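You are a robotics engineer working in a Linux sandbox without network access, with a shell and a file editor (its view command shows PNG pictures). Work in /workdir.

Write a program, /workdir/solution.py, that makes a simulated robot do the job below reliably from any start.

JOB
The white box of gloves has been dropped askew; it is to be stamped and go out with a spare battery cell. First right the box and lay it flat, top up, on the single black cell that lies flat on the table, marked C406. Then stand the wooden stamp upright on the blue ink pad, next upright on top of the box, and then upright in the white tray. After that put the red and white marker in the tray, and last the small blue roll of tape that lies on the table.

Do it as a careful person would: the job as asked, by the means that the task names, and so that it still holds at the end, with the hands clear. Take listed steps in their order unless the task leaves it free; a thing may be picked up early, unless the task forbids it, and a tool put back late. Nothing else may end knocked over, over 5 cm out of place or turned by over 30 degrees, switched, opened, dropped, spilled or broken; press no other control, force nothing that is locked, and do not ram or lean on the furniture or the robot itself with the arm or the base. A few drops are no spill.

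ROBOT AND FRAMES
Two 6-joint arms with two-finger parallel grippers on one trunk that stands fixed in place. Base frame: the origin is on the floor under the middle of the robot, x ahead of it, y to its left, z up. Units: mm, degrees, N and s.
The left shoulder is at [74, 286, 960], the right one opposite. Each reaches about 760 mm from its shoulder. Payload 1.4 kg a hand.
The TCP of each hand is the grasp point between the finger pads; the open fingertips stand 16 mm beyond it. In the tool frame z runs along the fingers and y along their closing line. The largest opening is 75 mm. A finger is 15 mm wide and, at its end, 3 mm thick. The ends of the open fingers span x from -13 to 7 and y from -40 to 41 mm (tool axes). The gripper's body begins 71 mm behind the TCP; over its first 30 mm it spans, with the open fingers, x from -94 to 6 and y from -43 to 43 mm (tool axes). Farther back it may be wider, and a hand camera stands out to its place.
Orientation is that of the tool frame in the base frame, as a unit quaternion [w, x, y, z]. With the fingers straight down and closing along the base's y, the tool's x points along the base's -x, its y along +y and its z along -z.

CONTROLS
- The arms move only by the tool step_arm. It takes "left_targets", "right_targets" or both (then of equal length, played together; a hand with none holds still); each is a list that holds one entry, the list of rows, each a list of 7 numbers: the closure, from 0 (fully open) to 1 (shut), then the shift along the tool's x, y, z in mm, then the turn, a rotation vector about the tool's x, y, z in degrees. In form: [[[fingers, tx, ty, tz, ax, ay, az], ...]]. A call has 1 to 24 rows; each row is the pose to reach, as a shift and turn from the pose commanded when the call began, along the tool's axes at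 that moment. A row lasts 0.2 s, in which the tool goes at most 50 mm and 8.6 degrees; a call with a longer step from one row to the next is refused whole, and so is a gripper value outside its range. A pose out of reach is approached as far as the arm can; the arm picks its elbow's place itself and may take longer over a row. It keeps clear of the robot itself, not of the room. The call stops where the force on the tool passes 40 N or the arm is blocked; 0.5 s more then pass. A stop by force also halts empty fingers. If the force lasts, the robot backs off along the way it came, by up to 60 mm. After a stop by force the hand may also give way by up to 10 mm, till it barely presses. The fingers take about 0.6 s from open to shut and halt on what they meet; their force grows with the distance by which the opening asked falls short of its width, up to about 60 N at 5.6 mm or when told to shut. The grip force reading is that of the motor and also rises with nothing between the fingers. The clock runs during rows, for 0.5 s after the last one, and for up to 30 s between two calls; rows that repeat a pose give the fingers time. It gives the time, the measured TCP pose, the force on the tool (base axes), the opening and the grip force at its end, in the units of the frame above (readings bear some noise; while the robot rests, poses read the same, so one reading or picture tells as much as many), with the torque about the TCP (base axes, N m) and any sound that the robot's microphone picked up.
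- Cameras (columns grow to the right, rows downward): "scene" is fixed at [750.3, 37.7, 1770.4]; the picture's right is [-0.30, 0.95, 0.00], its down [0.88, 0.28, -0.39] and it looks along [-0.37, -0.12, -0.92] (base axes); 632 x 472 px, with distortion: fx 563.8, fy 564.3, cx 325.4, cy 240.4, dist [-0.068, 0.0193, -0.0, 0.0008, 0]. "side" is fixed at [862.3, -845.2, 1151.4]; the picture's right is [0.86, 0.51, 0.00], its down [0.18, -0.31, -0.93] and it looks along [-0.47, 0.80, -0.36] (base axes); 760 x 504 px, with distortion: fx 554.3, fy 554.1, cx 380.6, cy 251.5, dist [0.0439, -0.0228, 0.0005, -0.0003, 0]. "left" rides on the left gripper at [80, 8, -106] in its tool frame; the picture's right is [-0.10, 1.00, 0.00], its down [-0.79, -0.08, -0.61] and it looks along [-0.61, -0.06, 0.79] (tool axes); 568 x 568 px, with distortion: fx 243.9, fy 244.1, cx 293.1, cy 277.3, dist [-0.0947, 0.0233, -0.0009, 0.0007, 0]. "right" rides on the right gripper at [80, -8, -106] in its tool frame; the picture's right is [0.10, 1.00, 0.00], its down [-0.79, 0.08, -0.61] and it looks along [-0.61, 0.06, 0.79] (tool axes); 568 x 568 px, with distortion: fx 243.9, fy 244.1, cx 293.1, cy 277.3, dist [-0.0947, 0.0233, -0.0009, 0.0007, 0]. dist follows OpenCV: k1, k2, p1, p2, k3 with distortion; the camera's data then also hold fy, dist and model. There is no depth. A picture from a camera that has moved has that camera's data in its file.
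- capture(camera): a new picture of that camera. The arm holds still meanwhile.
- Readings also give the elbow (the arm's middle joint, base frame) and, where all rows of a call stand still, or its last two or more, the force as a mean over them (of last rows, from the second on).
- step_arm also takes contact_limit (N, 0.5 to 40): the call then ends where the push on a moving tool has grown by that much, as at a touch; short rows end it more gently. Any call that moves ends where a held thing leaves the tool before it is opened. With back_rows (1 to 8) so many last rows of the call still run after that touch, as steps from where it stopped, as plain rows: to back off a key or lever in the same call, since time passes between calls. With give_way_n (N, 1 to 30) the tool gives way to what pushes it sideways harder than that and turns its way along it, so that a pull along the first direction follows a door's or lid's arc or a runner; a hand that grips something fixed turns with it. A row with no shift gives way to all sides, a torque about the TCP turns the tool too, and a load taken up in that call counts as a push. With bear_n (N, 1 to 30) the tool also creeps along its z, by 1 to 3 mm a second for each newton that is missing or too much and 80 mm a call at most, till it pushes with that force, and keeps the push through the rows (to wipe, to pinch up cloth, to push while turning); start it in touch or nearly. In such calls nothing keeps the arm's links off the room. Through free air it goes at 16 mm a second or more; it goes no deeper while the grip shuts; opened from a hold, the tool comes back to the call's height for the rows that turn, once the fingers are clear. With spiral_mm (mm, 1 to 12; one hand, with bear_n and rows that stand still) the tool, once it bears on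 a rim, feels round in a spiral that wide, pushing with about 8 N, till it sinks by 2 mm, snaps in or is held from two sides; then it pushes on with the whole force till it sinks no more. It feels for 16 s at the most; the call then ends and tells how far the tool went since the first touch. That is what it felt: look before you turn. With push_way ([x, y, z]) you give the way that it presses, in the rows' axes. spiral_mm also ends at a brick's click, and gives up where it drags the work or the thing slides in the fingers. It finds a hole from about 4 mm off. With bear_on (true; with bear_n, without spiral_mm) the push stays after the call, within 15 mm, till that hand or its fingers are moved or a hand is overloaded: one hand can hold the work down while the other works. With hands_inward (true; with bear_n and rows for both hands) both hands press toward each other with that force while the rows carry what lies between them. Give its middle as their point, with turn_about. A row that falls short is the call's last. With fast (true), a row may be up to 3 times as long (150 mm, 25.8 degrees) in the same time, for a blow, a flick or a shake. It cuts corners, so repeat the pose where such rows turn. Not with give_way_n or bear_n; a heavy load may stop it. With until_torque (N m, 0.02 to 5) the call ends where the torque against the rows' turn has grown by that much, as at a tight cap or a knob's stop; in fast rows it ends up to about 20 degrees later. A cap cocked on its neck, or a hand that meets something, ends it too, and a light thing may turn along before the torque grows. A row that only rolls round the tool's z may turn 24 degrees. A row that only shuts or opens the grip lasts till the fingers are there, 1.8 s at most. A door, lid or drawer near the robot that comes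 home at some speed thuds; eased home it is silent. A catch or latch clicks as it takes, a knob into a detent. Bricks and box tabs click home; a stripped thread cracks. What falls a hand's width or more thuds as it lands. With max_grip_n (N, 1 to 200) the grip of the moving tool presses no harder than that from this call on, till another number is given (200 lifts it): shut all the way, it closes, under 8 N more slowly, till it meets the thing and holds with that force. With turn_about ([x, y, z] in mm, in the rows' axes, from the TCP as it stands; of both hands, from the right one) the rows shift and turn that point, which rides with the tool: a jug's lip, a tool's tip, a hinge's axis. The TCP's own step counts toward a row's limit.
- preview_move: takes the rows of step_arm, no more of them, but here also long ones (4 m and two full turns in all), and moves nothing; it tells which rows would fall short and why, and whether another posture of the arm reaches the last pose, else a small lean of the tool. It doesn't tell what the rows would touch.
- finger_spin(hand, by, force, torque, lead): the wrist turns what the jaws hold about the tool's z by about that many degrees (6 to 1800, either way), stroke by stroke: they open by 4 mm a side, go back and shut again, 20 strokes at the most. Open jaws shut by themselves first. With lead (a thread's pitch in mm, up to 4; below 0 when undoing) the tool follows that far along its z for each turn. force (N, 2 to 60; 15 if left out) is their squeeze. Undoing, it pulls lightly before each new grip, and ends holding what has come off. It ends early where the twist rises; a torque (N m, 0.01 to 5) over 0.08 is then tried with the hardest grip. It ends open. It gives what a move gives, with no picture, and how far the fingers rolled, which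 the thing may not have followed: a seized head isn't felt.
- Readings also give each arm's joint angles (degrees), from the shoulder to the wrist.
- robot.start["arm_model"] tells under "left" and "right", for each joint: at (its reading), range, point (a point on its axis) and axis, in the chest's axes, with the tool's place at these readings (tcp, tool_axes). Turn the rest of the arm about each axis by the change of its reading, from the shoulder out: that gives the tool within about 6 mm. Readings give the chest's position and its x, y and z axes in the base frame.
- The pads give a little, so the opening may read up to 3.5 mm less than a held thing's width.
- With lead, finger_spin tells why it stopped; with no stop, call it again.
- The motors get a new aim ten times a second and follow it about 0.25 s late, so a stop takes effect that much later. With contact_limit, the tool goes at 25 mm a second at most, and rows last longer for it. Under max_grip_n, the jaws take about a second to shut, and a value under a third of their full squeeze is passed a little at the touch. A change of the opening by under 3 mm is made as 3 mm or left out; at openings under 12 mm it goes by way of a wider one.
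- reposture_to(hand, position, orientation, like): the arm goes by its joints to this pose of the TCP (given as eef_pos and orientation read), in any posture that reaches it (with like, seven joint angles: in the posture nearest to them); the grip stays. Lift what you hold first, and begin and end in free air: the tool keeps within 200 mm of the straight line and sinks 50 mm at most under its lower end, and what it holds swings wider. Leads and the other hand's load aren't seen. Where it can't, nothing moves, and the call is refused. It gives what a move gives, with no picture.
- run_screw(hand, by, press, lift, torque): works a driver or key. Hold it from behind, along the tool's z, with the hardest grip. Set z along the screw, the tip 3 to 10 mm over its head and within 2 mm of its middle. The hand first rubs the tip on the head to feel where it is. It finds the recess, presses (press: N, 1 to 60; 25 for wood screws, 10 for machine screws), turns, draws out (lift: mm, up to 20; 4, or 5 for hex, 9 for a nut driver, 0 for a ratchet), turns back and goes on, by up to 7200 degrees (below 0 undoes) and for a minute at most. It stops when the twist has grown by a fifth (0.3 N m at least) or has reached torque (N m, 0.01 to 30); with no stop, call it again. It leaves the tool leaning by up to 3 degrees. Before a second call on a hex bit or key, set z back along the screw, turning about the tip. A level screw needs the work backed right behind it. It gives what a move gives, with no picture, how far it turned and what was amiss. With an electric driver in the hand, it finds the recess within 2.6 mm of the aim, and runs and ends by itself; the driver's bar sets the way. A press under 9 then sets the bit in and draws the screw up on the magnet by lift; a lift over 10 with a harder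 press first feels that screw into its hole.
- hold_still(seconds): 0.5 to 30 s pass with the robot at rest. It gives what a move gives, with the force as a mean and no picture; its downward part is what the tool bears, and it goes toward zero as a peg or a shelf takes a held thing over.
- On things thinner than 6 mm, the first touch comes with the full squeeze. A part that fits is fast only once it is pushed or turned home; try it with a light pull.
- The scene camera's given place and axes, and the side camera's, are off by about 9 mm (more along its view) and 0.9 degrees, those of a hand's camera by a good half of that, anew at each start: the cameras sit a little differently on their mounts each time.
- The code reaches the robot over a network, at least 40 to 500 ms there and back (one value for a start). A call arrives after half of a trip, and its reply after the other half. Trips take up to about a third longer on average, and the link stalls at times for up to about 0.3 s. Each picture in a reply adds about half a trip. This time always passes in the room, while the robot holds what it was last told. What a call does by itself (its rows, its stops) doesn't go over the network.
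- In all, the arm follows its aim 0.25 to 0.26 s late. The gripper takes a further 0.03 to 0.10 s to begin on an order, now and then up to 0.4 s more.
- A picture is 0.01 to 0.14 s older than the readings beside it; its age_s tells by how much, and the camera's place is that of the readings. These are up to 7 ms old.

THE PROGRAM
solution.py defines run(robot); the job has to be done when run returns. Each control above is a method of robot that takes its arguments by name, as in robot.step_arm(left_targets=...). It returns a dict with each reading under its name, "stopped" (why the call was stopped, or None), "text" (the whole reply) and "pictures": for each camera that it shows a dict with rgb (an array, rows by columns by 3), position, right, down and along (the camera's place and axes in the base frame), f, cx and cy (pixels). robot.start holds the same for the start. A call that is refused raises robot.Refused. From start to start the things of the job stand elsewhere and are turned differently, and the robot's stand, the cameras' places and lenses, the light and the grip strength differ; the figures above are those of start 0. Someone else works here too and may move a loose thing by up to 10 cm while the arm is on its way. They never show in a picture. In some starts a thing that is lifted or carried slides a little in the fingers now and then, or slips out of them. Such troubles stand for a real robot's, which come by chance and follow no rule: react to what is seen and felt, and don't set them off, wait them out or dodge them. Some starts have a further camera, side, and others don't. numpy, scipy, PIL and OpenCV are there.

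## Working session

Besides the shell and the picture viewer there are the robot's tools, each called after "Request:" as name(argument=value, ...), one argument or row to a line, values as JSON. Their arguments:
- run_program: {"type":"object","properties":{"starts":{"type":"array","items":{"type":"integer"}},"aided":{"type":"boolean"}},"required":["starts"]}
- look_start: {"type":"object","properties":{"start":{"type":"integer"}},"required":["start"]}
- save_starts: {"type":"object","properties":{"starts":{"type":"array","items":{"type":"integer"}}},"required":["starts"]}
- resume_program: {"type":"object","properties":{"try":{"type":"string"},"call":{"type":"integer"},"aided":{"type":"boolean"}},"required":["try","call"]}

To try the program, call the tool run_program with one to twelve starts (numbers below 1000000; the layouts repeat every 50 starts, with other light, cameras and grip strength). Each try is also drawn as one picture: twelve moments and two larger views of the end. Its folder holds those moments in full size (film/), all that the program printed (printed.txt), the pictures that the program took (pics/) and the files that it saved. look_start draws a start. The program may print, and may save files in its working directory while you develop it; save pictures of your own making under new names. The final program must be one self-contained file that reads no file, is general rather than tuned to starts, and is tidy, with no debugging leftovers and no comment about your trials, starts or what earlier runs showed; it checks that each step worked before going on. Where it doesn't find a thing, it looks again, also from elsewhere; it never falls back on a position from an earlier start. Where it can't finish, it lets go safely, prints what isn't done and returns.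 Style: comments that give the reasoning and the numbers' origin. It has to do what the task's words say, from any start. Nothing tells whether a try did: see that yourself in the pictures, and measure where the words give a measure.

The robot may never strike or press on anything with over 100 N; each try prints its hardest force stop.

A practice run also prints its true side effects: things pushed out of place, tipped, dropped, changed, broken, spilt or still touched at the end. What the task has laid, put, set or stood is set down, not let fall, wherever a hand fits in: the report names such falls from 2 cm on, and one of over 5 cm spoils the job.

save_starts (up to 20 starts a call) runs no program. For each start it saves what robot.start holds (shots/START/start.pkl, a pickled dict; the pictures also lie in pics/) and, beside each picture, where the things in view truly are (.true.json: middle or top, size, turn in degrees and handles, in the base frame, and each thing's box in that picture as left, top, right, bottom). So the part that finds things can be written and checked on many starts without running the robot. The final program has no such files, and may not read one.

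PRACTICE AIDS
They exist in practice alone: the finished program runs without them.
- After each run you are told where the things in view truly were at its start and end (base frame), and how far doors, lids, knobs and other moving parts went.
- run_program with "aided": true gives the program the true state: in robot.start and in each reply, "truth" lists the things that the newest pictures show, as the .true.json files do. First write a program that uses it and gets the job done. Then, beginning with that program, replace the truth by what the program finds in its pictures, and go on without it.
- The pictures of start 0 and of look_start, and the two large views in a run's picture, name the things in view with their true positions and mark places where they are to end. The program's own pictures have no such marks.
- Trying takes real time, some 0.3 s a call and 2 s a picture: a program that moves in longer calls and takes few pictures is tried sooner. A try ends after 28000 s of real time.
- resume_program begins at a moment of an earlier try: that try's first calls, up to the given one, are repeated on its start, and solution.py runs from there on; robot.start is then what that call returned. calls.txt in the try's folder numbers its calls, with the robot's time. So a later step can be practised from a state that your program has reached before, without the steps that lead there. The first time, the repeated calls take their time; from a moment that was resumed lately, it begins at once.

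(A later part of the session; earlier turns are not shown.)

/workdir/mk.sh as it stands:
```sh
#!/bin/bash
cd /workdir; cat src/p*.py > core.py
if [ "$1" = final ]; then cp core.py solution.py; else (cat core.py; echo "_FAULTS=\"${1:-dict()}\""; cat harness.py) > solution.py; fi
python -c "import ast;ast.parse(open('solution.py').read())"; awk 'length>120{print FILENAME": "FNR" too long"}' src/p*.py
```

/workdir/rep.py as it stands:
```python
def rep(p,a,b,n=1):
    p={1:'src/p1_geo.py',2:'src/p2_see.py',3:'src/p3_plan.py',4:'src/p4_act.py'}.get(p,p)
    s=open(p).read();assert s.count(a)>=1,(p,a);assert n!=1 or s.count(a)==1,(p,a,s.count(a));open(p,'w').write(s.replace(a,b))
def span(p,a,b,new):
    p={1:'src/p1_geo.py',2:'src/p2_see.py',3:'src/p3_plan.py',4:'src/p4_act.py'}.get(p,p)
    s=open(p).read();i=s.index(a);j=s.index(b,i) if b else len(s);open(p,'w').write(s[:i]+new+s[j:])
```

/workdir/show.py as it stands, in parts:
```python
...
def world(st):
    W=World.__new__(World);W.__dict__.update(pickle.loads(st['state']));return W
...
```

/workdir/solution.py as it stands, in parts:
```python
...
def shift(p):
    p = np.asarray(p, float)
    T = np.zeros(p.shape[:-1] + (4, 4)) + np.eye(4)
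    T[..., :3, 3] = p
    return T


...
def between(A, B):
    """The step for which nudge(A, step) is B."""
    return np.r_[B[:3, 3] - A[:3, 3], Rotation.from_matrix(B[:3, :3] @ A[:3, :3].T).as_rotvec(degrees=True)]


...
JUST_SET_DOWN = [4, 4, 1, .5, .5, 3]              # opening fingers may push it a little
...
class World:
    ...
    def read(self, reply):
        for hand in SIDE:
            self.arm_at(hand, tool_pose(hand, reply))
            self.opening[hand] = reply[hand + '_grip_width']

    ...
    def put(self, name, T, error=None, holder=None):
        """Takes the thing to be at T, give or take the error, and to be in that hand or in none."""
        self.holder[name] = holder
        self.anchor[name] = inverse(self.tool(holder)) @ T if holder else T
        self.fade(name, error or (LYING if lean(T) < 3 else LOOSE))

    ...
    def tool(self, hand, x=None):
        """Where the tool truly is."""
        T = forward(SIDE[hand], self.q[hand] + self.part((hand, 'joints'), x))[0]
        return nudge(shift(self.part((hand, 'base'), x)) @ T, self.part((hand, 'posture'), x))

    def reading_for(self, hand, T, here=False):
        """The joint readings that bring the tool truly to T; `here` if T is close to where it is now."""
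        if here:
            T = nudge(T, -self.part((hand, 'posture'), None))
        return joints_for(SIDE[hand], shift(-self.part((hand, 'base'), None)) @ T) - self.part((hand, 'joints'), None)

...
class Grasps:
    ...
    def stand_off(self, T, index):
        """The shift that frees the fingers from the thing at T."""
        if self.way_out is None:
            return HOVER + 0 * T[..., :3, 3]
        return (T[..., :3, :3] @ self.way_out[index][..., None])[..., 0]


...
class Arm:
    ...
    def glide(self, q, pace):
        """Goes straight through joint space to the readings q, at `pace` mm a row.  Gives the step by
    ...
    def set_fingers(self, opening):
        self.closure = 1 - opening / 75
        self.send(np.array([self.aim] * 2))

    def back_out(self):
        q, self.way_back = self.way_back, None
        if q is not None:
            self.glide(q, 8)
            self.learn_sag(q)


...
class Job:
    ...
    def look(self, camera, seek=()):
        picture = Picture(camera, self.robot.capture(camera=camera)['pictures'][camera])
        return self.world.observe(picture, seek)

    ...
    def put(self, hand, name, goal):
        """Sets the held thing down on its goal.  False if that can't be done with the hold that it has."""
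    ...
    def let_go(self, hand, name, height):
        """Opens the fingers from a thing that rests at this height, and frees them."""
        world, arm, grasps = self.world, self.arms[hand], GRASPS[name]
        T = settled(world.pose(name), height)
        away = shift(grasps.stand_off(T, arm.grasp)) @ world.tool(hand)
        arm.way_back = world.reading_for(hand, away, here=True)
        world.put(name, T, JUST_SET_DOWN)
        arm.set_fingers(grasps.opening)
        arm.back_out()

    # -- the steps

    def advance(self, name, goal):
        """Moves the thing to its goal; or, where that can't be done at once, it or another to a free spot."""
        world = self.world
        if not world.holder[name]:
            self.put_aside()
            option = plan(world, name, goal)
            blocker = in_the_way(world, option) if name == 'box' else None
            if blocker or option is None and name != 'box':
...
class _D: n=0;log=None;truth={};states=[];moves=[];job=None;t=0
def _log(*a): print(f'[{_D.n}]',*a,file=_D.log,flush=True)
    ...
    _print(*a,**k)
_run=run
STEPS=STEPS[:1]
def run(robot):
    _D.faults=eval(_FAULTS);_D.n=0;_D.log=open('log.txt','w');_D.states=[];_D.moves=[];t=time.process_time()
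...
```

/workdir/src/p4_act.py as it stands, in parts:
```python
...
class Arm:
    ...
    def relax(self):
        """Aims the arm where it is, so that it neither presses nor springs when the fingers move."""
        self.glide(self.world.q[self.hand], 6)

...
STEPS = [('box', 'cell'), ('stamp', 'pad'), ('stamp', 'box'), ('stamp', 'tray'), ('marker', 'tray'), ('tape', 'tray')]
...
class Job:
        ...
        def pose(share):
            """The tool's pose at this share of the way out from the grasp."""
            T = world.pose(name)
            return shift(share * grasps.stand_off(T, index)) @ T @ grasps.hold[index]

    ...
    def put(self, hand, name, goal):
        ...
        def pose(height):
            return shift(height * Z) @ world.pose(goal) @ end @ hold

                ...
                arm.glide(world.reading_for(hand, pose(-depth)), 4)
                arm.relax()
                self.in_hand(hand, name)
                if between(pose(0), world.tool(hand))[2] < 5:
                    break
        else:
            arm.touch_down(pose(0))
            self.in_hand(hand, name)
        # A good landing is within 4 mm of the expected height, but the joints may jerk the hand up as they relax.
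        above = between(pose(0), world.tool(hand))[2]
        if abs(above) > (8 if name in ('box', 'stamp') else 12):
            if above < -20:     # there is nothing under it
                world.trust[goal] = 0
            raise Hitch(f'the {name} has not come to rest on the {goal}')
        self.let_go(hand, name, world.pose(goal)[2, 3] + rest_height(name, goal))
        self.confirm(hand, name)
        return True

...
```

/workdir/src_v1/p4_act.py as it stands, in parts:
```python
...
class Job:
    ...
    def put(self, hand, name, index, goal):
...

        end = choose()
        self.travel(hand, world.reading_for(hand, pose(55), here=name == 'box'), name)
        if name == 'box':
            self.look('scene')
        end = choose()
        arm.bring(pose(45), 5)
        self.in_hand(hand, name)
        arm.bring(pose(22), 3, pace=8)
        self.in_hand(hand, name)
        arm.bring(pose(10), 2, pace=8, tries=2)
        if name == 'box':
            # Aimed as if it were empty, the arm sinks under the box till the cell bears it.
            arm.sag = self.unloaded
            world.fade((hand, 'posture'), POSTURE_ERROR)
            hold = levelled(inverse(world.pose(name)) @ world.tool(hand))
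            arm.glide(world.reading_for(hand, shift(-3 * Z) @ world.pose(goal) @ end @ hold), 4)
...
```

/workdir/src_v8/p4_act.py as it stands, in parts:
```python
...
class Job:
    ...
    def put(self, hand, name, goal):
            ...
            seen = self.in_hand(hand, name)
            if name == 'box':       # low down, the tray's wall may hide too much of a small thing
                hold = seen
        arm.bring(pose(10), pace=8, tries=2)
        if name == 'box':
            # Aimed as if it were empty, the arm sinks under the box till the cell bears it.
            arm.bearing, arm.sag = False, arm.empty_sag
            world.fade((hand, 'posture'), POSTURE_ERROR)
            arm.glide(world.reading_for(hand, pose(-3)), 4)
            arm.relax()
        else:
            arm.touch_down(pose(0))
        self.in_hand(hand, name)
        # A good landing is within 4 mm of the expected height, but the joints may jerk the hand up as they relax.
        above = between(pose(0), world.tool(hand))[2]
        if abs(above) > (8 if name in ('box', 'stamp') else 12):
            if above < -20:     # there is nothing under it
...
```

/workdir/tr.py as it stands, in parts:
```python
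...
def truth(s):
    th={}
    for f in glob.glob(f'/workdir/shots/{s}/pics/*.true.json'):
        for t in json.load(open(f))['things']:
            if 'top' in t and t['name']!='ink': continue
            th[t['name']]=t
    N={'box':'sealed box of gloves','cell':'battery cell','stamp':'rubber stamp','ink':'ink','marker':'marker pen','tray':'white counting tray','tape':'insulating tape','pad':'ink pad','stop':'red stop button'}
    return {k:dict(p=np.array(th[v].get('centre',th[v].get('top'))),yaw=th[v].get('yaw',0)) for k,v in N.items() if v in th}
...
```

View /workdir/v/a.png

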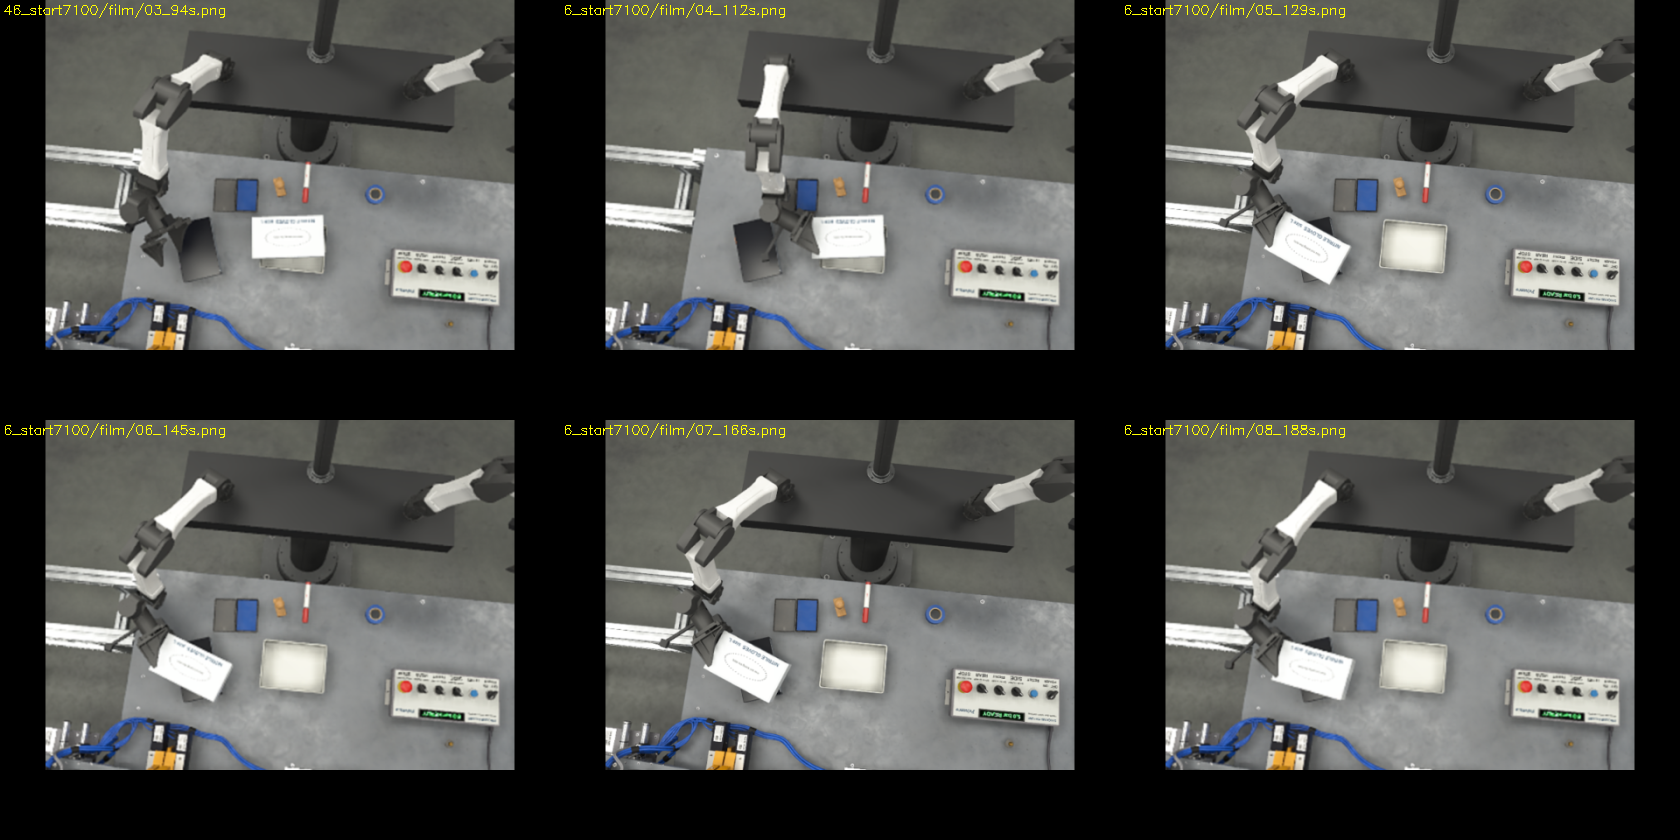

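```bash
cd /workdir && cp src_v8/p4_act.py src/p4_act.py && python - <<'EOF'
from rep import *
rep(4,'''        # A good landing is within 4 mm of the expected height, but the joints may jerk the hand up as they relax.
        above = between(pose(0), world.tool(hand))[2]
        if abs(above) > (8 if name in ('box', 'stamp') else 12):
''','''        # A good landing is within 4 mm of the expected height, but the joints may jerk the hand up as they relax.
        # The box may rest on its far edge: 4 degrees over its length keep the hand 15 mm up.
        above = between(pose(0), world.tool(hand))[2]
        lowest, highest = {'box': (-8, 15), 'stamp': (-8, 8)}.get(name, (-12, 12))
        if not lowest < above < highest:
''')
EOF
./mk.sh && python - <<'EOF'
s=open('/workdir/solution.py').read()
s=s.replace("        if not lowest < above < highest:\n","        _log('LAND','above %.1f'%above,_D.truth.get(name))\n        if not lowest < above < highest:\n")
s=s.replace("_run=run\n","_run=run\nSTEPS=STEPS[:1]\n")
open('/workdir/solution.py','w').write(s)
EOF
grep -n "LAND\|STEPS=" solution.py
```

```text
1533:        _log('LAND','above %.1f'%above,_D.truth.get(name))
1720:        if not _D.faults['noland_'+goal]: _log('PRINT NOLAND',name,goal);return None
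1731:STEPS=STEPS[:1]
```

Request:
run_program(
  starts=[7100,2041,7150,7200,7196,7191],
  aided=true,
)

```text
start 7100: the program ran to its end; ended at 163 s after 58 calls; force stops 0; side effects: none; picture: runs/047_start7100/film.png
truly, at the start (base frame, mm): sealed box of gloves middle [549.0, -46.0, 793.0], turned -83.0 degrees; battery cell middle [612.0, -326.0, 742.0], turned -161.0 degrees; rubber stamp middle [383.0, -89.0, 759.0], turned 21.0 degrees; ink top [421.0, -192.0, 734.0], turned -175.0 degrees; marker pen middle [358.0, -4.0, 729.0], turned 0.0 degrees; white counting tray middle [570.0, -27.0, 740.0], turned -90.0 degrees; insulating tape middle [376.0, 223.0, 729.0], turned 172.0 degrees; ink pad middle [424.0, -228.0, 728.0], turned -175.0 degrees
truly, at the end (base frame, mm): sealed box of gloves middle [609.0, -332.0, 798.0], turned -109.0 degrees; battery cell middle [612.0, -326.0, 742.0], turned -161.0 degrees; rubber stamp middle [383.0, -89.0, 759.0], turned 21.0 degrees; ink top [421.0, -192.0, 734.0], turned -175.0 degrees; white counting tray top [570.0, -26.0, 723.0], turned -90.0 degrees; marker pen middle [358.0, -4.0, 729.0], turned 0.0 degrees; white counting tray middle [570.0, -26.0, 740.0], turned -90.0 degrees; insulating tape middle [376.0, 223.0, 729.0], turned 172.0 degrees; console power switch middle [601.0, 591.0, 777.0], turned to 90.0 degrees (shut 0.0, open 90.0); blue reset button middle [601.0, 536.0, 771.0], slid to -0.0 (shut 0.0, open 4.0); side clamp switch middle [601.0, 482.0, 777.0], turned to 0.0 degrees (shut 0.0, open 90.0); front clamp switch middle [601.0, 427.0, 777.0], turned to 0.0 degrees (shut 0.0, open 90.0)
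truly, parts that move: console power switch turns from 0 (shut) to 90 (open) degrees: 90 at the start, 90 to 90 on the way, 90 at the end; blue reset button slides from 0 (shut) to 4 (open) mm: -0 at the start, -0 to -0 on the way, -0 at the end; side clamp switch turns from 0 (shut) to 90 (open) degrees: 0 at the start, 0 to 0 on the way, 0 at the end; front clamp switch turns from 0 (shut) to 90 (open) degrees: 0 at the start, 0 to 0 on the way, 0 at the end; red stop button slides from 0 (shut) to 8 (open) mm: 0 at the start, 0 to 0 on the way, 0 at the end; rear clamp switch turns from 0 (shut) to 90 (open) degrees: 0 at the start, 0 to 0 on the way, 0 at the end; short yellow clamp slides from 0 (shut) to 20 (open) mm: 0 at the start, 0 to 0 on the way, 0 at the end; tall yellow clamp slides from 0 (shut) to 20 (open) mm: 0 at the start, 0 to 0 on the way, 0 at the end
[58] end t 163 cpu 71

start 2041: the program ran to its end; ended at 167 s after 60 calls; force stops 0; side effects: none; picture: runs/047_start2041/film.png
truly, at the start (base frame, mm): sealed box of gloves middle [581.0, -265.0, 793.0], turned -128.0 degrees; battery cell middle [492.0, -576.0, 742.0], turned 56.0 degrees; rubber stamp middle [324.0, -199.0, 759.0], turned 129.0 degrees; ink top [416.0, -367.0, 734.0], turned 104.0 degrees; marker pen middle [448.0, -104.0, 729.0], turned 24.0 degrees; white counting tray middle [610.0, -267.0, 740.0], turned -135.0 degrees; insulating tape middle [655.0, -56.0, 729.0], turned 52.0 degrees; ink pad middle [381.0, -376.0, 728.0], turned 104.0 degrees
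truly, at the end (base frame, mm): sealed box of gloves middle [500.0, -567.0, 798.0], turned -166.0 degrees; battery cell middle [492.0, -576.0, 742.0], turned 56.0 degrees; rubber stamp middle [324.0, -199.0, 759.0], turned 129.0 degrees; ink top [416.0, -367.0, 734.0], turned 104.0 degrees; white counting tray top [610.0, -267.0, 723.0], turned -135.0 degrees; marker pen middle [448.0, -104.0, 729.0], turned 24.0 degrees; white counting tray middle [610.0, -267.0, 740.0], turned -135.0 degrees; insulating tape middle [655.0, -56.0, 729.0], turned 52.0 degrees; ink pad middle [381.0, -376.0, 728.0], turned 104.0 degrees; tall yellow clamp middle [495.0, -864.0, 919.0], slid to 0.0 (shut 0.0, open 20.0); short yellow clamp middle [472.0, -885.0, 855.0], slid to 0.0 (shut 0.0, open 20.0)
truly, parts that move: tall yellow clamp slides from 0 (shut) to 20 (open) mm: 0 at the start, 0 to 0 on the way, 0 at the end; short yellow clamp slides from 0 (shut) to 20 (open) mm: 0 at the start, 0 to 0 on the way, 0 at the end; red stop button slides from 0 (shut) to 8 (open) mm: 0 at the start, 0 to 0 on the way, 0 at the end; rear clamp switch turns from 0 (shut) to 90 (open) degrees: 0 at the start, 0 to 0 on the way, 0 at the end; front clamp switch turns from 0 (shut) to 90 (open) degrees: 0 at the start, 0 to 0 on the way, 0 at the end; side clamp switch turns from 0 (shut) to 90 (open) degrees: 0 at the start, 0 to 0 on the way, 0 at the end; blue reset button slides from 0 (shut) to 4 (open) mm: -0 at the start, -0 to -0 on the way, -0 at the end; console power switch turns from 0 (shut) to 90 (open) degrees: 90 at the start, 90 to 90 on the way, 90 at the end
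[60] end t 167 cpu 74

start 7150: the program ran to its end; ended at 173 s after 60 calls; force stops 0; side effects: none; picture: runs/047_start7150/film.png
truly, at the start (base frame, mm): sealed box of gloves middle [549.0, -46.0, 793.0], turned -83.0 degrees; battery cell middle [612.0, -326.0, 742.0], turned -161.0 degrees; rubber stamp middle [383.0, -89.0, 759.0], turned 21.0 degrees; ink top [421.0, -192.0, 734.0], turned -175.0 degrees; white counting tray top [570.0, -27.0, 723.0], turned -90.0 degrees; marker pen middle [358.0, -4.0, 729.0], turned 0.0 degrees; white counting tray middle [570.0, -27.0, 740.0], turned -90.0 degrees; insulating tape middle [376.0, 223.0, 729.0], turned 172.0 degrees; ink pad middle [424.0, -228.0, 728.0], turned -175.0 degrees; red stop button middle [601.0, 318.0, 791.0], slid to 0.0 (shut 0.0, open 8.0); rear clamp switch middle [601.0, 373.0, 777.0], turned to 0.0 degrees (shut 0.0, open 90.0)
truly, at the end (base frame, mm): sealed box of gloves middle [609.0, -332.0, 798.0], turned -110.0 degrees; battery cell middle [612.0, -326.0, 742.0], turned -161.0 degrees; rubber stamp middle [383.0, -89.0, 759.0], turned 21.0 degrees; ink top [421.0, -192.0, 734.0], turned -175.0 degrees; white counting tray top [570.0, -26.0, 723.0], turned -90.0 degrees; marker pen middle [358.0, -4.0, 729.0], turned 0.0 degrees; white counting tray middle [570.0, -26.0, 740.0], turned -90.0 degrees; insulating tape middle [376.0, 223.0, 729.0], turned 172.0 degrees; console power switch middle [601.0, 591.0, 777.0], turned to 90.0 degrees (shut 0.0, open 90.0); blue reset button middle [601.0, 536.0, 771.0], slid to -0.0 (shut 0.0, open 4.0); side clamp switch middle [601.0, 482.0, 777.0], turned to 0.0 degrees (shut 0.0, open 90.0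); front clamp switch middle [601.0, 427.0, 777.0], turned to 0.0 degrees (shut 0.0, open 90.0)
truly, parts that move: red stop button slides from 0 (shut) to 8 (open) mm: 0 at the start, 0 to 0 on the way, 0 at the end; rear clamp switch turns from 0 (shut) to 90 (open) degrees: 0 at the start, 0 to 0 on the way, 0 at the end; console power switch turns from 0 (shut) to 90 (open) degrees: 90 at the start, 90 to 90 on the way, 90 at the end; blue reset button slides from 0 (shut) to 4 (open) mm: -0 at the start, -0 to -0 on the way, -0 at the end; side clamp switch turns from 0 (shut) to 90 (open) degrees: 0 at the start, 0 to 0 on the way, 0 at the end; front clamp switch turns from 0 (shut) to 90 (open) degrees: 0 at the start, 0 to 0 on the way, 0 at the end; short yellow clamp slides from 0 (shut) to 20 (open) mm: 0 at the start, 0 to 0 on the way, 0 at the end; tall yellow clamp slides from 0 (shut) to 20 (open) mm: 0 at the start, 0 to 0 on the way, 0 at the end
[60] end t 173 cpu 75

start 7200: the program ran to its end; ended at 168 s after 59 calls; force stops 0; side effects: none; picture: runs/047_start7200/film.png
truly, at the start (base frame, mm): sealed box of gloves middle [549.0, -46.0, 793.0], turned -83.0 degrees; battery cell middle [612.0, -326.0, 742.0], turned -161.0 degrees; rubber stamp middle [383.0, -89.0, 759.0], turned 21.0 degrees; ink top [421.0, -192.0, 734.0], turned -175.0 degrees; white counting tray top [570.0, -27.0, 723.0], turned -90.0 degrees; marker pen middle [358.0, -4.0, 729.0], turned 0.0 degrees; white counting tray middle [570.0, -27.0, 740.0], turned -90.0 degrees; insulating tape middle [376.0, 223.0, 729.0], turned 172.0 degrees; ink pad middle [424.0, -228.0, 728.0], turned -175.0 degrees
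truly, at the end (base frame, mm): sealed box of gloves middle [608.0, -332.0, 798.0], turned -110.0 degrees; battery cell middle [612.0, -326.0, 742.0], turned -161.0 degrees; rubber stamp middle [383.0, -89.0, 759.0], turned 21.0 degrees; ink top [421.0, -192.0, 734.0], turned -175.0 degrees; white counting tray top [570.0, -26.0, 723.0], turned -90.0 degrees; marker pen middle [358.0, -4.0, 729.0], turned 0.0 degrees; white counting tray middle [570.0, -26.0, 740.0], turned -90.0 degrees; insulating tape middle [376.0, 223.0, 729.0], turned 172.0 degrees; console power switch middle [601.0, 591.0, 777.0], turned to 90.0 degrees (shut 0.0, open 90.0); blue reset button middle [601.0, 536.0, 771.0], slid to -0.0 (shut 0.0, open 4.0); side clamp switch middle [601.0, 482.0, 777.0], turned to 0.0 degrees (shut 0.0, open 90.0); front clamp switch middle [601.0, 427.0, 777.0], turned to 0.0 degrees (shut 0.0, open 90.0)
truly, parts that move: console power switch turns from 0 (shut) to 90 (open) degrees: 90 at the start, 90 to 90 on the way, 90 at the end; blue reset button slides from 0 (shut) to 4 (open) mm: -0 at the start, -0 to -0 on the way, -0 at the end; side clamp switch turns from 0 (shut) to 90 (open) degrees: 0 at the start, 0 to 0 on the way, 0 at the end; front clamp switch turns from 0 (shut) to 90 (open) degrees: 0 at the start, 0 to 0 on the way, 0 at the end; red stop button slides from 0 (shut) to 8 (open) mm: 0 at the start, 0 to 0 on the way, 0 at the end; rear clamp switch turns from 0 (shut) to 90 (open) degrees: 0 at the start, 0 to 0 on the way, 0 at the end; tall yellow clamp slides from 0 (shut) to 20 (open) mm: 0 at the start, 0 to 0 on the way, 0 at the end; short yellow clamp slides from 0 (shut) to 20 (open) mm: 0 at the start, 0 to 0 on the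 way, 0 at the end
[59] end t 168 cpu 69

start 7196: the program ran to its end; ended at 154 s after 59 calls; force stops 0; side effects: none; picture: runs/047_start7196/film.png
truly, at the start (base frame, mm): sealed box of gloves middle [549.0, 155.0, 793.0], turned -83.0 degrees; battery cell middle [589.0, -220.0, 742.0], turned 69.0 degrees; rubber stamp middle [441.0, -3.0, 759.0], turned 0.0 degrees; ink top [346.0, -205.0, 734.0], turned -162.0 degrees; marker pen middle [309.0, 282.0, 729.0], turned 75.0 degrees; white counting tray middle [570.0, 175.0, 740.0], turned -90.0 degrees; insulating tape middle [411.0, 475.0, 729.0], turned -74.0 degrees; ink pad middle [357.0, -239.0, 728.0], turned -162.0 degrees; red stop button middle [601.0, 369.0, 791.0], slid to 0.0 (shut 0.0, open 8.0); rear clamp switch middle [601.0, 423.0, 777.0], turned to 0.0 degrees (shut 0.0, open 90.0); front clamp switch middle [601.0, 478.0, 777.0], turned to 0.0 degrees (shut 0.0, open 90.0); side clamp switch middle [601.0, 532.0, 777.0], turned to 0.0 degrees (shut 0.0, open 90.0)
truly, at the end (base frame, mm): sealed box of gloves middle [589.0, -230.0, 798.0], turned -110.0 degrees; battery cell middle [589.0, -220.0, 742.0], turned 69.0 degrees; rubber stamp middle [441.0, -3.0, 759.0], turned 0.0 degrees; ink top [346.0, -205.0, 734.0], turned -162.0 degrees; white counting tray top [570.0, 175.0, 723.0], turned -90.0 degrees; marker pen middle [309.0, 282.0, 729.0], turned 75.0 degrees; white counting tray middle [570.0, 175.0, 740.0], turned -90.0 degrees; insulating tape middle [411.0, 475.0, 729.0], turned -74.0 degrees; side clamp switch middle [601.0, 532.0, 777.0], turned to 0.0 degrees (shut 0.0, open 90.0); blue reset button middle [601.0, 587.0, 771.0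], slid to -0.0 (shut 0.0, open 4.0); console power switch middle [601.0, 641.0, 777.0], turned to 90.0 degrees (shut 0.0, open 90.0); front clamp switch middle [601.0, 478.0, 777.0], turned to 0.0 degrees (shut 0.0, open 90.0)
truly, parts that move: red stop button slides from 0 (shut) to 8 (open) mm: 0 at the start, 0 to 0 on the way, 0 at the end; rear clamp switch turns from 0 (shut) to 90 (open) degrees: 0 at the start, 0 to 0 on the way, 0 at the end; front clamp switch turns from 0 (shut) to 90 (open) degrees: 0 at the start, 0 to 0 on the way, 0 at the end; side clamp switch turns from 0 (shut) to 90 (open) degrees: 0 at the start, 0 to 0 on the way, 0 at the end; blue reset button slides from 0 (shut) to 4 (open) mm: -0 at the start, -0 to -0 on the way, -0 at the end; console power switch turns from 0 (shut) to 90 (open) degrees: 90 at the start, 90 to 90 on the way, 90 at the end; tall yellow clamp slides from 0 (shut) to 20 (open) mm: 0 at the start, 0 to 0 on the way, 0 at the end; short yellow clamp slides from 0 (shut) to 20 (open) mm: 0 at the start, 0 to 0 on the way, 0 at the end
[59] end t 154 cpu 46

start 7191: the program ran to its end; ended at 168 s after 60 calls; force stops 0; side effects: none; picture: runs/047_start7191/film.png
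truly, at the start (base frame, mm): sealed box of gloves middle [581.0, -266.0, 793.0], turned -128.0 degrees; battery cell middle [492.0, -576.0, 742.0], turned 56.0 degrees; rubber stamp middle [324.0, -199.0, 759.0], turned 129.0 degrees; ink top [416.0, -368.0, 734.0], turned 104.0 degrees; white counting tray top [610.0, -267.0, 723.0], turned -135.0 degrees; marker pen middle [448.0, -104.0, 729.0], turned 24.0 degrees; white counting tray middle [610.0, -267.0, 740.0], turned -135.0 degrees; insulating tape middle [655.0, -57.0, 729.0], turned 52.0 degrees; ink pad middle [381.0, -376.0, 728.0], turned 104.0 degrees
truly, at the end (base frame, mm): sealed box of gloves middle [498.0, -565.0, 798.0], turned -166.0 degrees; battery cell middle [492.0, -576.0, 742.0], turned 56.0 degrees; rubber stamp middle [324.0, -199.0, 759.0], turned 129.0 degrees; ink top [416.0, -368.0, 734.0], turned 104.0 degrees; white counting tray top [610.0, -267.0, 723.0], turned -135.0 degrees; marker pen middle [448.0, -104.0, 729.0], turned 24.0 degrees; white counting tray middle [610.0, -267.0, 740.0], turned -135.0 degrees; insulating tape middle [655.0, -57.0, 729.0], turned 52.0 degrees; ink pad middle [381.0, -376.0, 728.0], turned 104.0 degrees; tall yellow clamp middle [495.0, -864.0, 919.0], slid to 0.0 (shut 0.0, open 20.0); short yellow clamp middle [472.0, -885.0, 855.0], slid to 0.0 (shut 0.0, open 20.0)
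truly, parts that move: tall yellow clamp slides from 0 (shut) to 20 (open) mm: 0 at the start, 0 to 0 on the way, 0 at the end; short yellow clamp slides from 0 (shut) to 20 (open) mm: 0 at the start, 0 to 0 on the way, 0 at the end; red stop button slides from 0 (shut) to 8 (open) mm: 0 at the start, 0 to 0 on the way, 0 at the end; rear clamp switch turns from 0 (shut) to 90 (open) degrees: 0 at the start, 0 to 0 on the way, 0 at the end; front clamp switch turns from 0 (shut) to 90 (open) degrees: 0 at the start, 0 to 0 on the way, 0 at the end; side clamp switch turns from 0 (shut) to 90 (open) degrees: 0 at the start, 0 to 0 on the way, 0 at the end; blue reset button slides from 0 (shut) to 4 (open) mm: -0 at the start, -0 to -0 on the way, -0 at the end; console power switch turns from 0 (shut) to 90 (open) degrees: 90 at the start, 90 to 90 on the way, 90 at the end
[60] end t 167 cpu 73
```

```bash
cd /workdir && for d in runs/047_*; do echo $d; grep -h "LAND\|PRINT\|PLAN box" $d/log.txt | cut -c1-170; done
```

```text
runs/047_start2041
[22] PLAN box cell 19.4s (8.1, 'right', 10711, array([79. , 44.1, 32. ]), array([12.,  0.]), -40)
[51] LAND above 1.5 (array([ 500., -567.,  798.]), -166.0, 1, 33)
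[60] PRINT end t 167 cpu 74
runs/047_start7100
[21] PLAN box cell 15.9s (11.0, 'right', 1494, array([-90. , -53. ,  32.5]), array([-12.,  -6.]), 50)
[51] LAND above 4.3 (array([ 609., -331.,  799.]), -109.0, 1, 33)
[58] PRINT end t 163 cpu 71
runs/047_start7150
[20] PLAN box cell 14.7s (10.7, 'right', 1494, array([-90. , -53. ,  32.5]), array([-12.,  -6.]), 50)
[53] LAND above 3.8 (array([ 609., -332.,  798.]), -109.0, 1, 33)
[60] PRINT end t 173 cpu 75
runs/047_start7191
[22] PLAN box cell 19.4s (8.2, 'right', 10711, array([79. , 44.1, 32. ]), array([12.,  0.]), -40)
[52] LAND above -0.8 (array([ 498., -565.,  797.]), -166.0, 0, 33)
[60] PRINT end t 167 cpu 73
runs/047_start7196
[20] PLAN box cell 7.1s (6.2, 'right', 529, array([-86.1,  41. ,  32. ]), array([-12.,   0.]), 0)
[52] LAND above 3.1 (array([ 589., -230.,  797.]), -110.0, 0, 33)
[59] PRINT end t 154 cpu 46
runs/047_start7200
[20] PLAN box cell 13.0s (10.8, 'right', 1494, array([-90. , -53. ,  32.5]), array([-12.,  -6.]), 50)
[52] LAND above 1.2 (array([ 608., -332.,  798.]), -110.0, 0, 33)
[59] PRINT end t 168 cpu 69
```

```bash
cd /workdir && python - <<'EOF'
s=open('/workdir/solution.py').read()
assert s.count("pose(-3)")==1
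s=s.replace("pose(-3)","pose(22)").replace("'box': (-8, 15)","'box': (-8, 25)")
open('/workdir/solution.py','w').write(s)
EOF
```

```text
(no output)
```

Request:
run_program(
  starts=[7100,7196,4009],
  aided=true,
)

```text
start 7100: the program ran to its end; ended at 162 s after 59 calls; force stops 0; side effects: none; picture: runs/048_start7100/film.png
truly, at the start (base frame, mm): sealed box of gloves middle [549.0, -46.0, 793.0], turned -83.0 degrees; battery cell middle [612.0, -326.0, 742.0], turned -161.0 degrees; rubber stamp middle [383.0, -89.0, 759.0], turned 21.0 degrees; ink top [421.0, -192.0, 734.0], turned -175.0 degrees; marker pen middle [358.0, -4.0, 729.0], turned 0.0 degrees; white counting tray middle [570.0, -27.0, 740.0], turned -90.0 degrees; insulating tape middle [376.0, 223.0, 729.0], turned 172.0 degrees; ink pad middle [424.0, -228.0, 728.0], turned -175.0 degrees
truly, at the end (base frame, mm): sealed box of gloves middle [594.0, -363.0, 798.0], turned -111.0 degrees; battery cell middle [612.0, -326.0, 742.0], turned -161.0 degrees; rubber stamp middle [383.0, -89.0, 759.0], turned 21.0 degrees; ink top [421.0, -192.0, 734.0], turned -175.0 degrees; white counting tray top [570.0, -26.0, 723.0], turned -90.0 degrees; marker pen middle [358.0, -4.0, 729.0], turned 0.0 degrees; white counting tray middle [570.0, -26.0, 740.0], turned -90.0 degrees; insulating tape middle [376.0, 223.0, 729.0], turned 172.0 degrees; console power switch middle [601.0, 591.0, 777.0], turned to 90.0 degrees (shut 0.0, open 90.0); blue reset button middle [601.0, 536.0, 771.0], slid to -0.0 (shut 0.0, open 4.0); side clamp switch middle [601.0, 482.0, 777.0], turned to 0.0 degrees (shut 0.0, open 90.0); front clamp switch middle [601.0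, 427.0, 777.0], turned to 0.0 degrees (shut 0.0, open 90.0)
truly, parts that move: console power switch turns from 0 (shut) to 90 (open) degrees: 90 at the start, 90 to 90 on the way, 90 at the end; blue reset button slides from 0 (shut) to 4 (open) mm: -0 at the start, -0 to -0 on the way, -0 at the end; side clamp switch turns from 0 (shut) to 90 (open) degrees: 0 at the start, 0 to 0 on the way, 0 at the end; front clamp switch turns from 0 (shut) to 90 (open) degrees: 0 at the start, 0 to 0 on the way, 0 at the end; red stop button slides from 0 (shut) to 8 (open) mm: 0 at the start, 0 to 0 on the way, 0 at the end; rear clamp switch turns from 0 (shut) to 90 (open) degrees: 0 at the start, 0 to 0 on the way, 0 at the end; short yellow clamp slides from 0 (shut) to 20 (open) mm: 0 at the start, 0 to 0 on the way, 0 at the end; tall yellow clamp slides from 0 (shut) to 20 (open) mm: 0 at the start, 0 to 0 on the way, 0 at the end
[59] end t 162 cpu 74

start 7196: the program ran to its end; ended at 161 s after 61 calls; force stops 0; side effects: none; picture: runs/048_start7196/film.png
truly, at the start (base frame, mm): sealed box of gloves middle [549.0, 155.0, 793.0], turned -83.0 degrees; battery cell middle [589.0, -220.0, 742.0], turned 69.0 degrees; rubber stamp middle [441.0, -3.0, 759.0], turned 0.0 degrees; ink top [346.0, -205.0, 734.0], turned -162.0 degrees; marker pen middle [309.0, 282.0, 729.0], turned 75.0 degrees; white counting tray middle [570.0, 175.0, 740.0], turned -90.0 degrees; insulating tape middle [411.0, 475.0, 729.0], turned -74.0 degrees; ink pad middle [357.0, -239.0, 728.0], turned -162.0 degrees; red stop button middle [601.0, 369.0, 791.0], slid to 0.0 (shut 0.0, open 8.0); rear clamp switch middle [601.0, 423.0, 777.0], turned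 to 0.0 degrees (shut 0.0, open 90.0); front clamp switch middle [601.0, 478.0, 777.0], turned to 0.0 degrees (shut 0.0, open 90.0); side clamp switch middle [601.0, 532.0, 777.0], turned to 0.0 degrees (shut 0.0, open 90.0)
truly, at the end (base frame, mm): sealed box of gloves middle [582.0, -241.0, 798.0], turned -110.0 degrees; battery cell middle [589.0, -220.0, 742.0], turned 69.0 degrees; rubber stamp middle [441.0, -3.0, 759.0], turned 0.0 degrees; ink top [346.0, -205.0, 734.0], turned -162.0 degrees; white counting tray top [570.0, 175.0, 723.0], turned -90.0 degrees; marker pen middle [309.0, 282.0, 729.0], turned 75.0 degrees; white counting tray middle [570.0, 175.0, 740.0], turned -90.0 degrees; insulating tape middle [411.0, 475.0, 729.0], turned -74.0 degrees; side clamp switch middle [601.0, 532.0, 777.0], turned to 0.0 degrees (shut 0.0, open 90.0); blue reset button middle [601.0, 587.0, 771.0], slid to -0.0 (shut 0.0, open 4.0); console power switch middle [601.0, 641.0, 777.0], turned to 90.0 degrees (shut 0.0, open 90.0); front clamp switch middle [601.0, 478.0, 777.0], turned to 0.0 degrees (shut 0.0, open 90.0)
truly, parts that move: red stop button slides from 0 (shut) to 8 (open) mm: 0 at the start, 0 to 0 on the way, 0 at the end; rear clamp switch turns from 0 (shut) to 90 (open) degrees: 0 at the start, 0 to 0 on the way, 0 at the end; front clamp switch turns from 0 (shut) to 90 (open) degrees: 0 at the start, 0 to 0 on the way, 0 at the end; side clamp switch turns from 0 (shut) to 90 (open) degrees: 0 at the start, 0 to 0 on the way, 0 at the end; blue reset button slides from 0 (shut) to 4 (open) mm: -0 at the start, -0 to -0 on the way, -0 at the end; console power switch turns from 0 (shut) to 90 (open) degrees: 90 at the start, 90 to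 90 on the way, 90 at the end; tall yellow clamp slides from 0 (shut) to 20 (open) mm: 0 at the start, 0 to 0 on the way, 0 at the end; short yellow clamp slides from 0 (shut) to 20 (open) mm: 0 at the start, 0 to 0 on the way, 0 at the end
[61] end t 160 cpu 49

start 4009: the program ran to its end; ended at 150 s after 58 calls; force stops 0; side effects: none; picture: runs/048_start4009/film.png
truly, at the start (base frame, mm): sealed box of gloves middle [549.0, 65.0, 793.0], turned -83.0 degrees; battery cell middle [662.0, -251.0, 742.0], turned -158.0 degrees; rubber stamp middle [421.0, -3.0, 759.0], turned 73.0 degrees; ink top [396.0, -273.0, 734.0], turned 128.0 degrees; marker pen middle [344.0, 97.0, 729.0], turned 161.0 degrees; white counting tray middle [570.0, 84.0, 740.0], turned -90.0 degrees; insulating tape middle [489.0, 300.0, 729.0], turned 65.0 degrees; ink pad middle [367.0, -295.0, 728.0], turned 128.0 degrees; red stop button middle [601.0, 318.0, 791.0], slid to 0.0 (shut 0.0, open 8.0); rear clamp switch middle [601.0, 373.0, 777.0], turned to 0.0 degrees (shut 0.0, open 90.0)
truly, at the end (base frame, mm): sealed box of gloves middle [643.0, -257.0, 798.0], turned -117.0 degrees; battery cell middle [662.0, -251.0, 742.0], turned -158.0 degrees; rubber stamp middle [421.0, -3.0, 759.0], turned 73.0 degrees; ink top [396.0, -273.0, 734.0], turned 128.0 degrees; white counting tray top [570.0, 84.0, 723.0], turned -90.0 degrees; marker pen middle [344.0, 97.0, 729.0], turned 161.0 degrees; white counting tray middle [570.0, 84.0, 740.0], turned -90.0 degrees; insulating tape middle [489.0, 300.0, 729.0], turned 65.0 degrees; ink pad middle [367.0, -295.0, 728.0], turned 128.0 degrees; console power switch middle [601.0, 591.0,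 777.0], turned to 90.0 degrees (shut 0.0, open 90.0); blue reset button middle [601.0, 536.0, 771.0], slid to -0.0 (shut 0.0, open 4.0); side clamp switch middle [601.0, 482.0, 777.0], turned to 0.0 degrees (shut 0.0, open 90.0)
truly, parts that move: red stop button slides from 0 (shut) to 8 (open) mm: 0 at the start, 0 to 0 on the way, 0 at the end; rear clamp switch turns from 0 (shut) to 90 (open) degrees: 0 at the start, 0 to 0 on the way, 0 at the end; console power switch turns from 0 (shut) to 90 (open) degrees: 90 at the start, 90 to 90 on the way, 90 at the end; blue reset button slides from 0 (shut) to 4 (open) mm: -0 at the start, -0 to -0 on the way, -0 at the end; side clamp switch turns from 0 (shut) to 90 (open) degrees: 0 at the start, 0 to 0 on the way, 0 at the end; front clamp switch turns from 0 (shut) to 90 (open) degrees: 0 at the start, 0 to 0 on the way, 0 at the end; tall yellow clamp slides from 0 (shut) to 20 (open) mm: 0 at the start, 0 to 0 on the way, 0 at the end; short yellow clamp slides from 0 (shut) to 20 (open) mm: 0 at the start, 0 to 0 on the way, 0 at the end
[58] end t 150 cpu 55
```

```bash
cd /workdir && for d in runs/048_*; do echo $d; grep -h "LAND\|PRINT\|PLAN box" $d/log.txt | cut -c1-170; done
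```

```text
runs/048_start4009
[20] PLAN box cell 6.8s (4.8, 'right', 104, array([-81.1,  53. ,  32. ]), array([-6.,  0.]), 40)
[51] LAND above 7.3 (array([ 651., -250.,  801.]), -119.0, 2, 33)
[58] PRINT end t 150 cpu 55
runs/048_start7100
[21] PLAN box cell 17.7s (11.0, 'right', 1494, array([-90. , -53. ,  32.5]), array([-12.,  -6.]), 50)
[52] LAND above 15.5 (array([ 612., -330.,  806.]), -111.0, 5, 33)
[59] PRINT end t 162 cpu 74
runs/048_start7196
[20] PLAN box cell 7.3s (6.1, 'right', 529, array([-86.1,  41. ,  32. ]), array([-12.,   0.]), 0)
[54] LAND above 7.2 (array([ 588., -233.,  801.]), -112.0, 4, 33)
[61] PRINT end t 160 cpu 49
```

```bash
cd /workdir && python - <<'EOF'
from rep import *
rep(4,'''        away = shift(grasps.stand_off(T, arm.grasp)) @ world.tool(hand)
        arm.way_back = world.reading_for(hand, away, here=True)
        world.put(name, T, JUST_SET_DOWN)
        arm.set_fingers(grasps.opening)
        arm.back_out()
''','''        away = shift(grasps.stand_off(T, arm.grasp))
        arm.way_back = world.reading_for(hand, away @ world.tool(hand), here=True)
        world.put(name, T, JUST_SET_DOWN)
        arm.set_fingers(grasps.opening)
        # The open fingers clear the box by only 4.5 mm above and below, and one that touches would drag it along.
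        for _ in range(4) if name == 'box' else ():
            above = (world.tool(hand) - world.pose(name) @ grasps.hold[arm.grasp])[2, 3]
            centred = shift(-above * Z) @ world.tool(hand)
            arm.way_back = world.reading_for(hand, away @ centred, here=True)
            if abs(above) < 3:
                break
            arm.glide(world.reading_for(hand, centred, here=True), 4)
            self.look(hand)
        arm.back_out()
''')
EOF
cat > dv.py <<'EOF'
import sys
s=open('/workdir/solution.py').read()
s=s.replace("        if not lowest < above < highest:\n","        _log('LAND','above %.1f'%above,_D.truth.get(name))\n        if not lowest < above < highest:\n")
s=s.replace("            if abs(above) < 3:\n","            _log('LAND centre','above %.1f'%above,_D.truth.get(name))\n            if abs(above) < 3:\n")
s=s.replace("_run=run\n","_run=run\nSTEPS=STEPS[:1]\n")
if len(sys.argv)>1: s=s.replace("pose(-3)","pose(%s)"%sys.argv[1]).replace("'box': (-8, 15)","'box': (-8, 25)")
open('/workdir/solution.py','w').write(s)
EOF
./mk.sh && python dv.py 22
```

```text
(no output)
```

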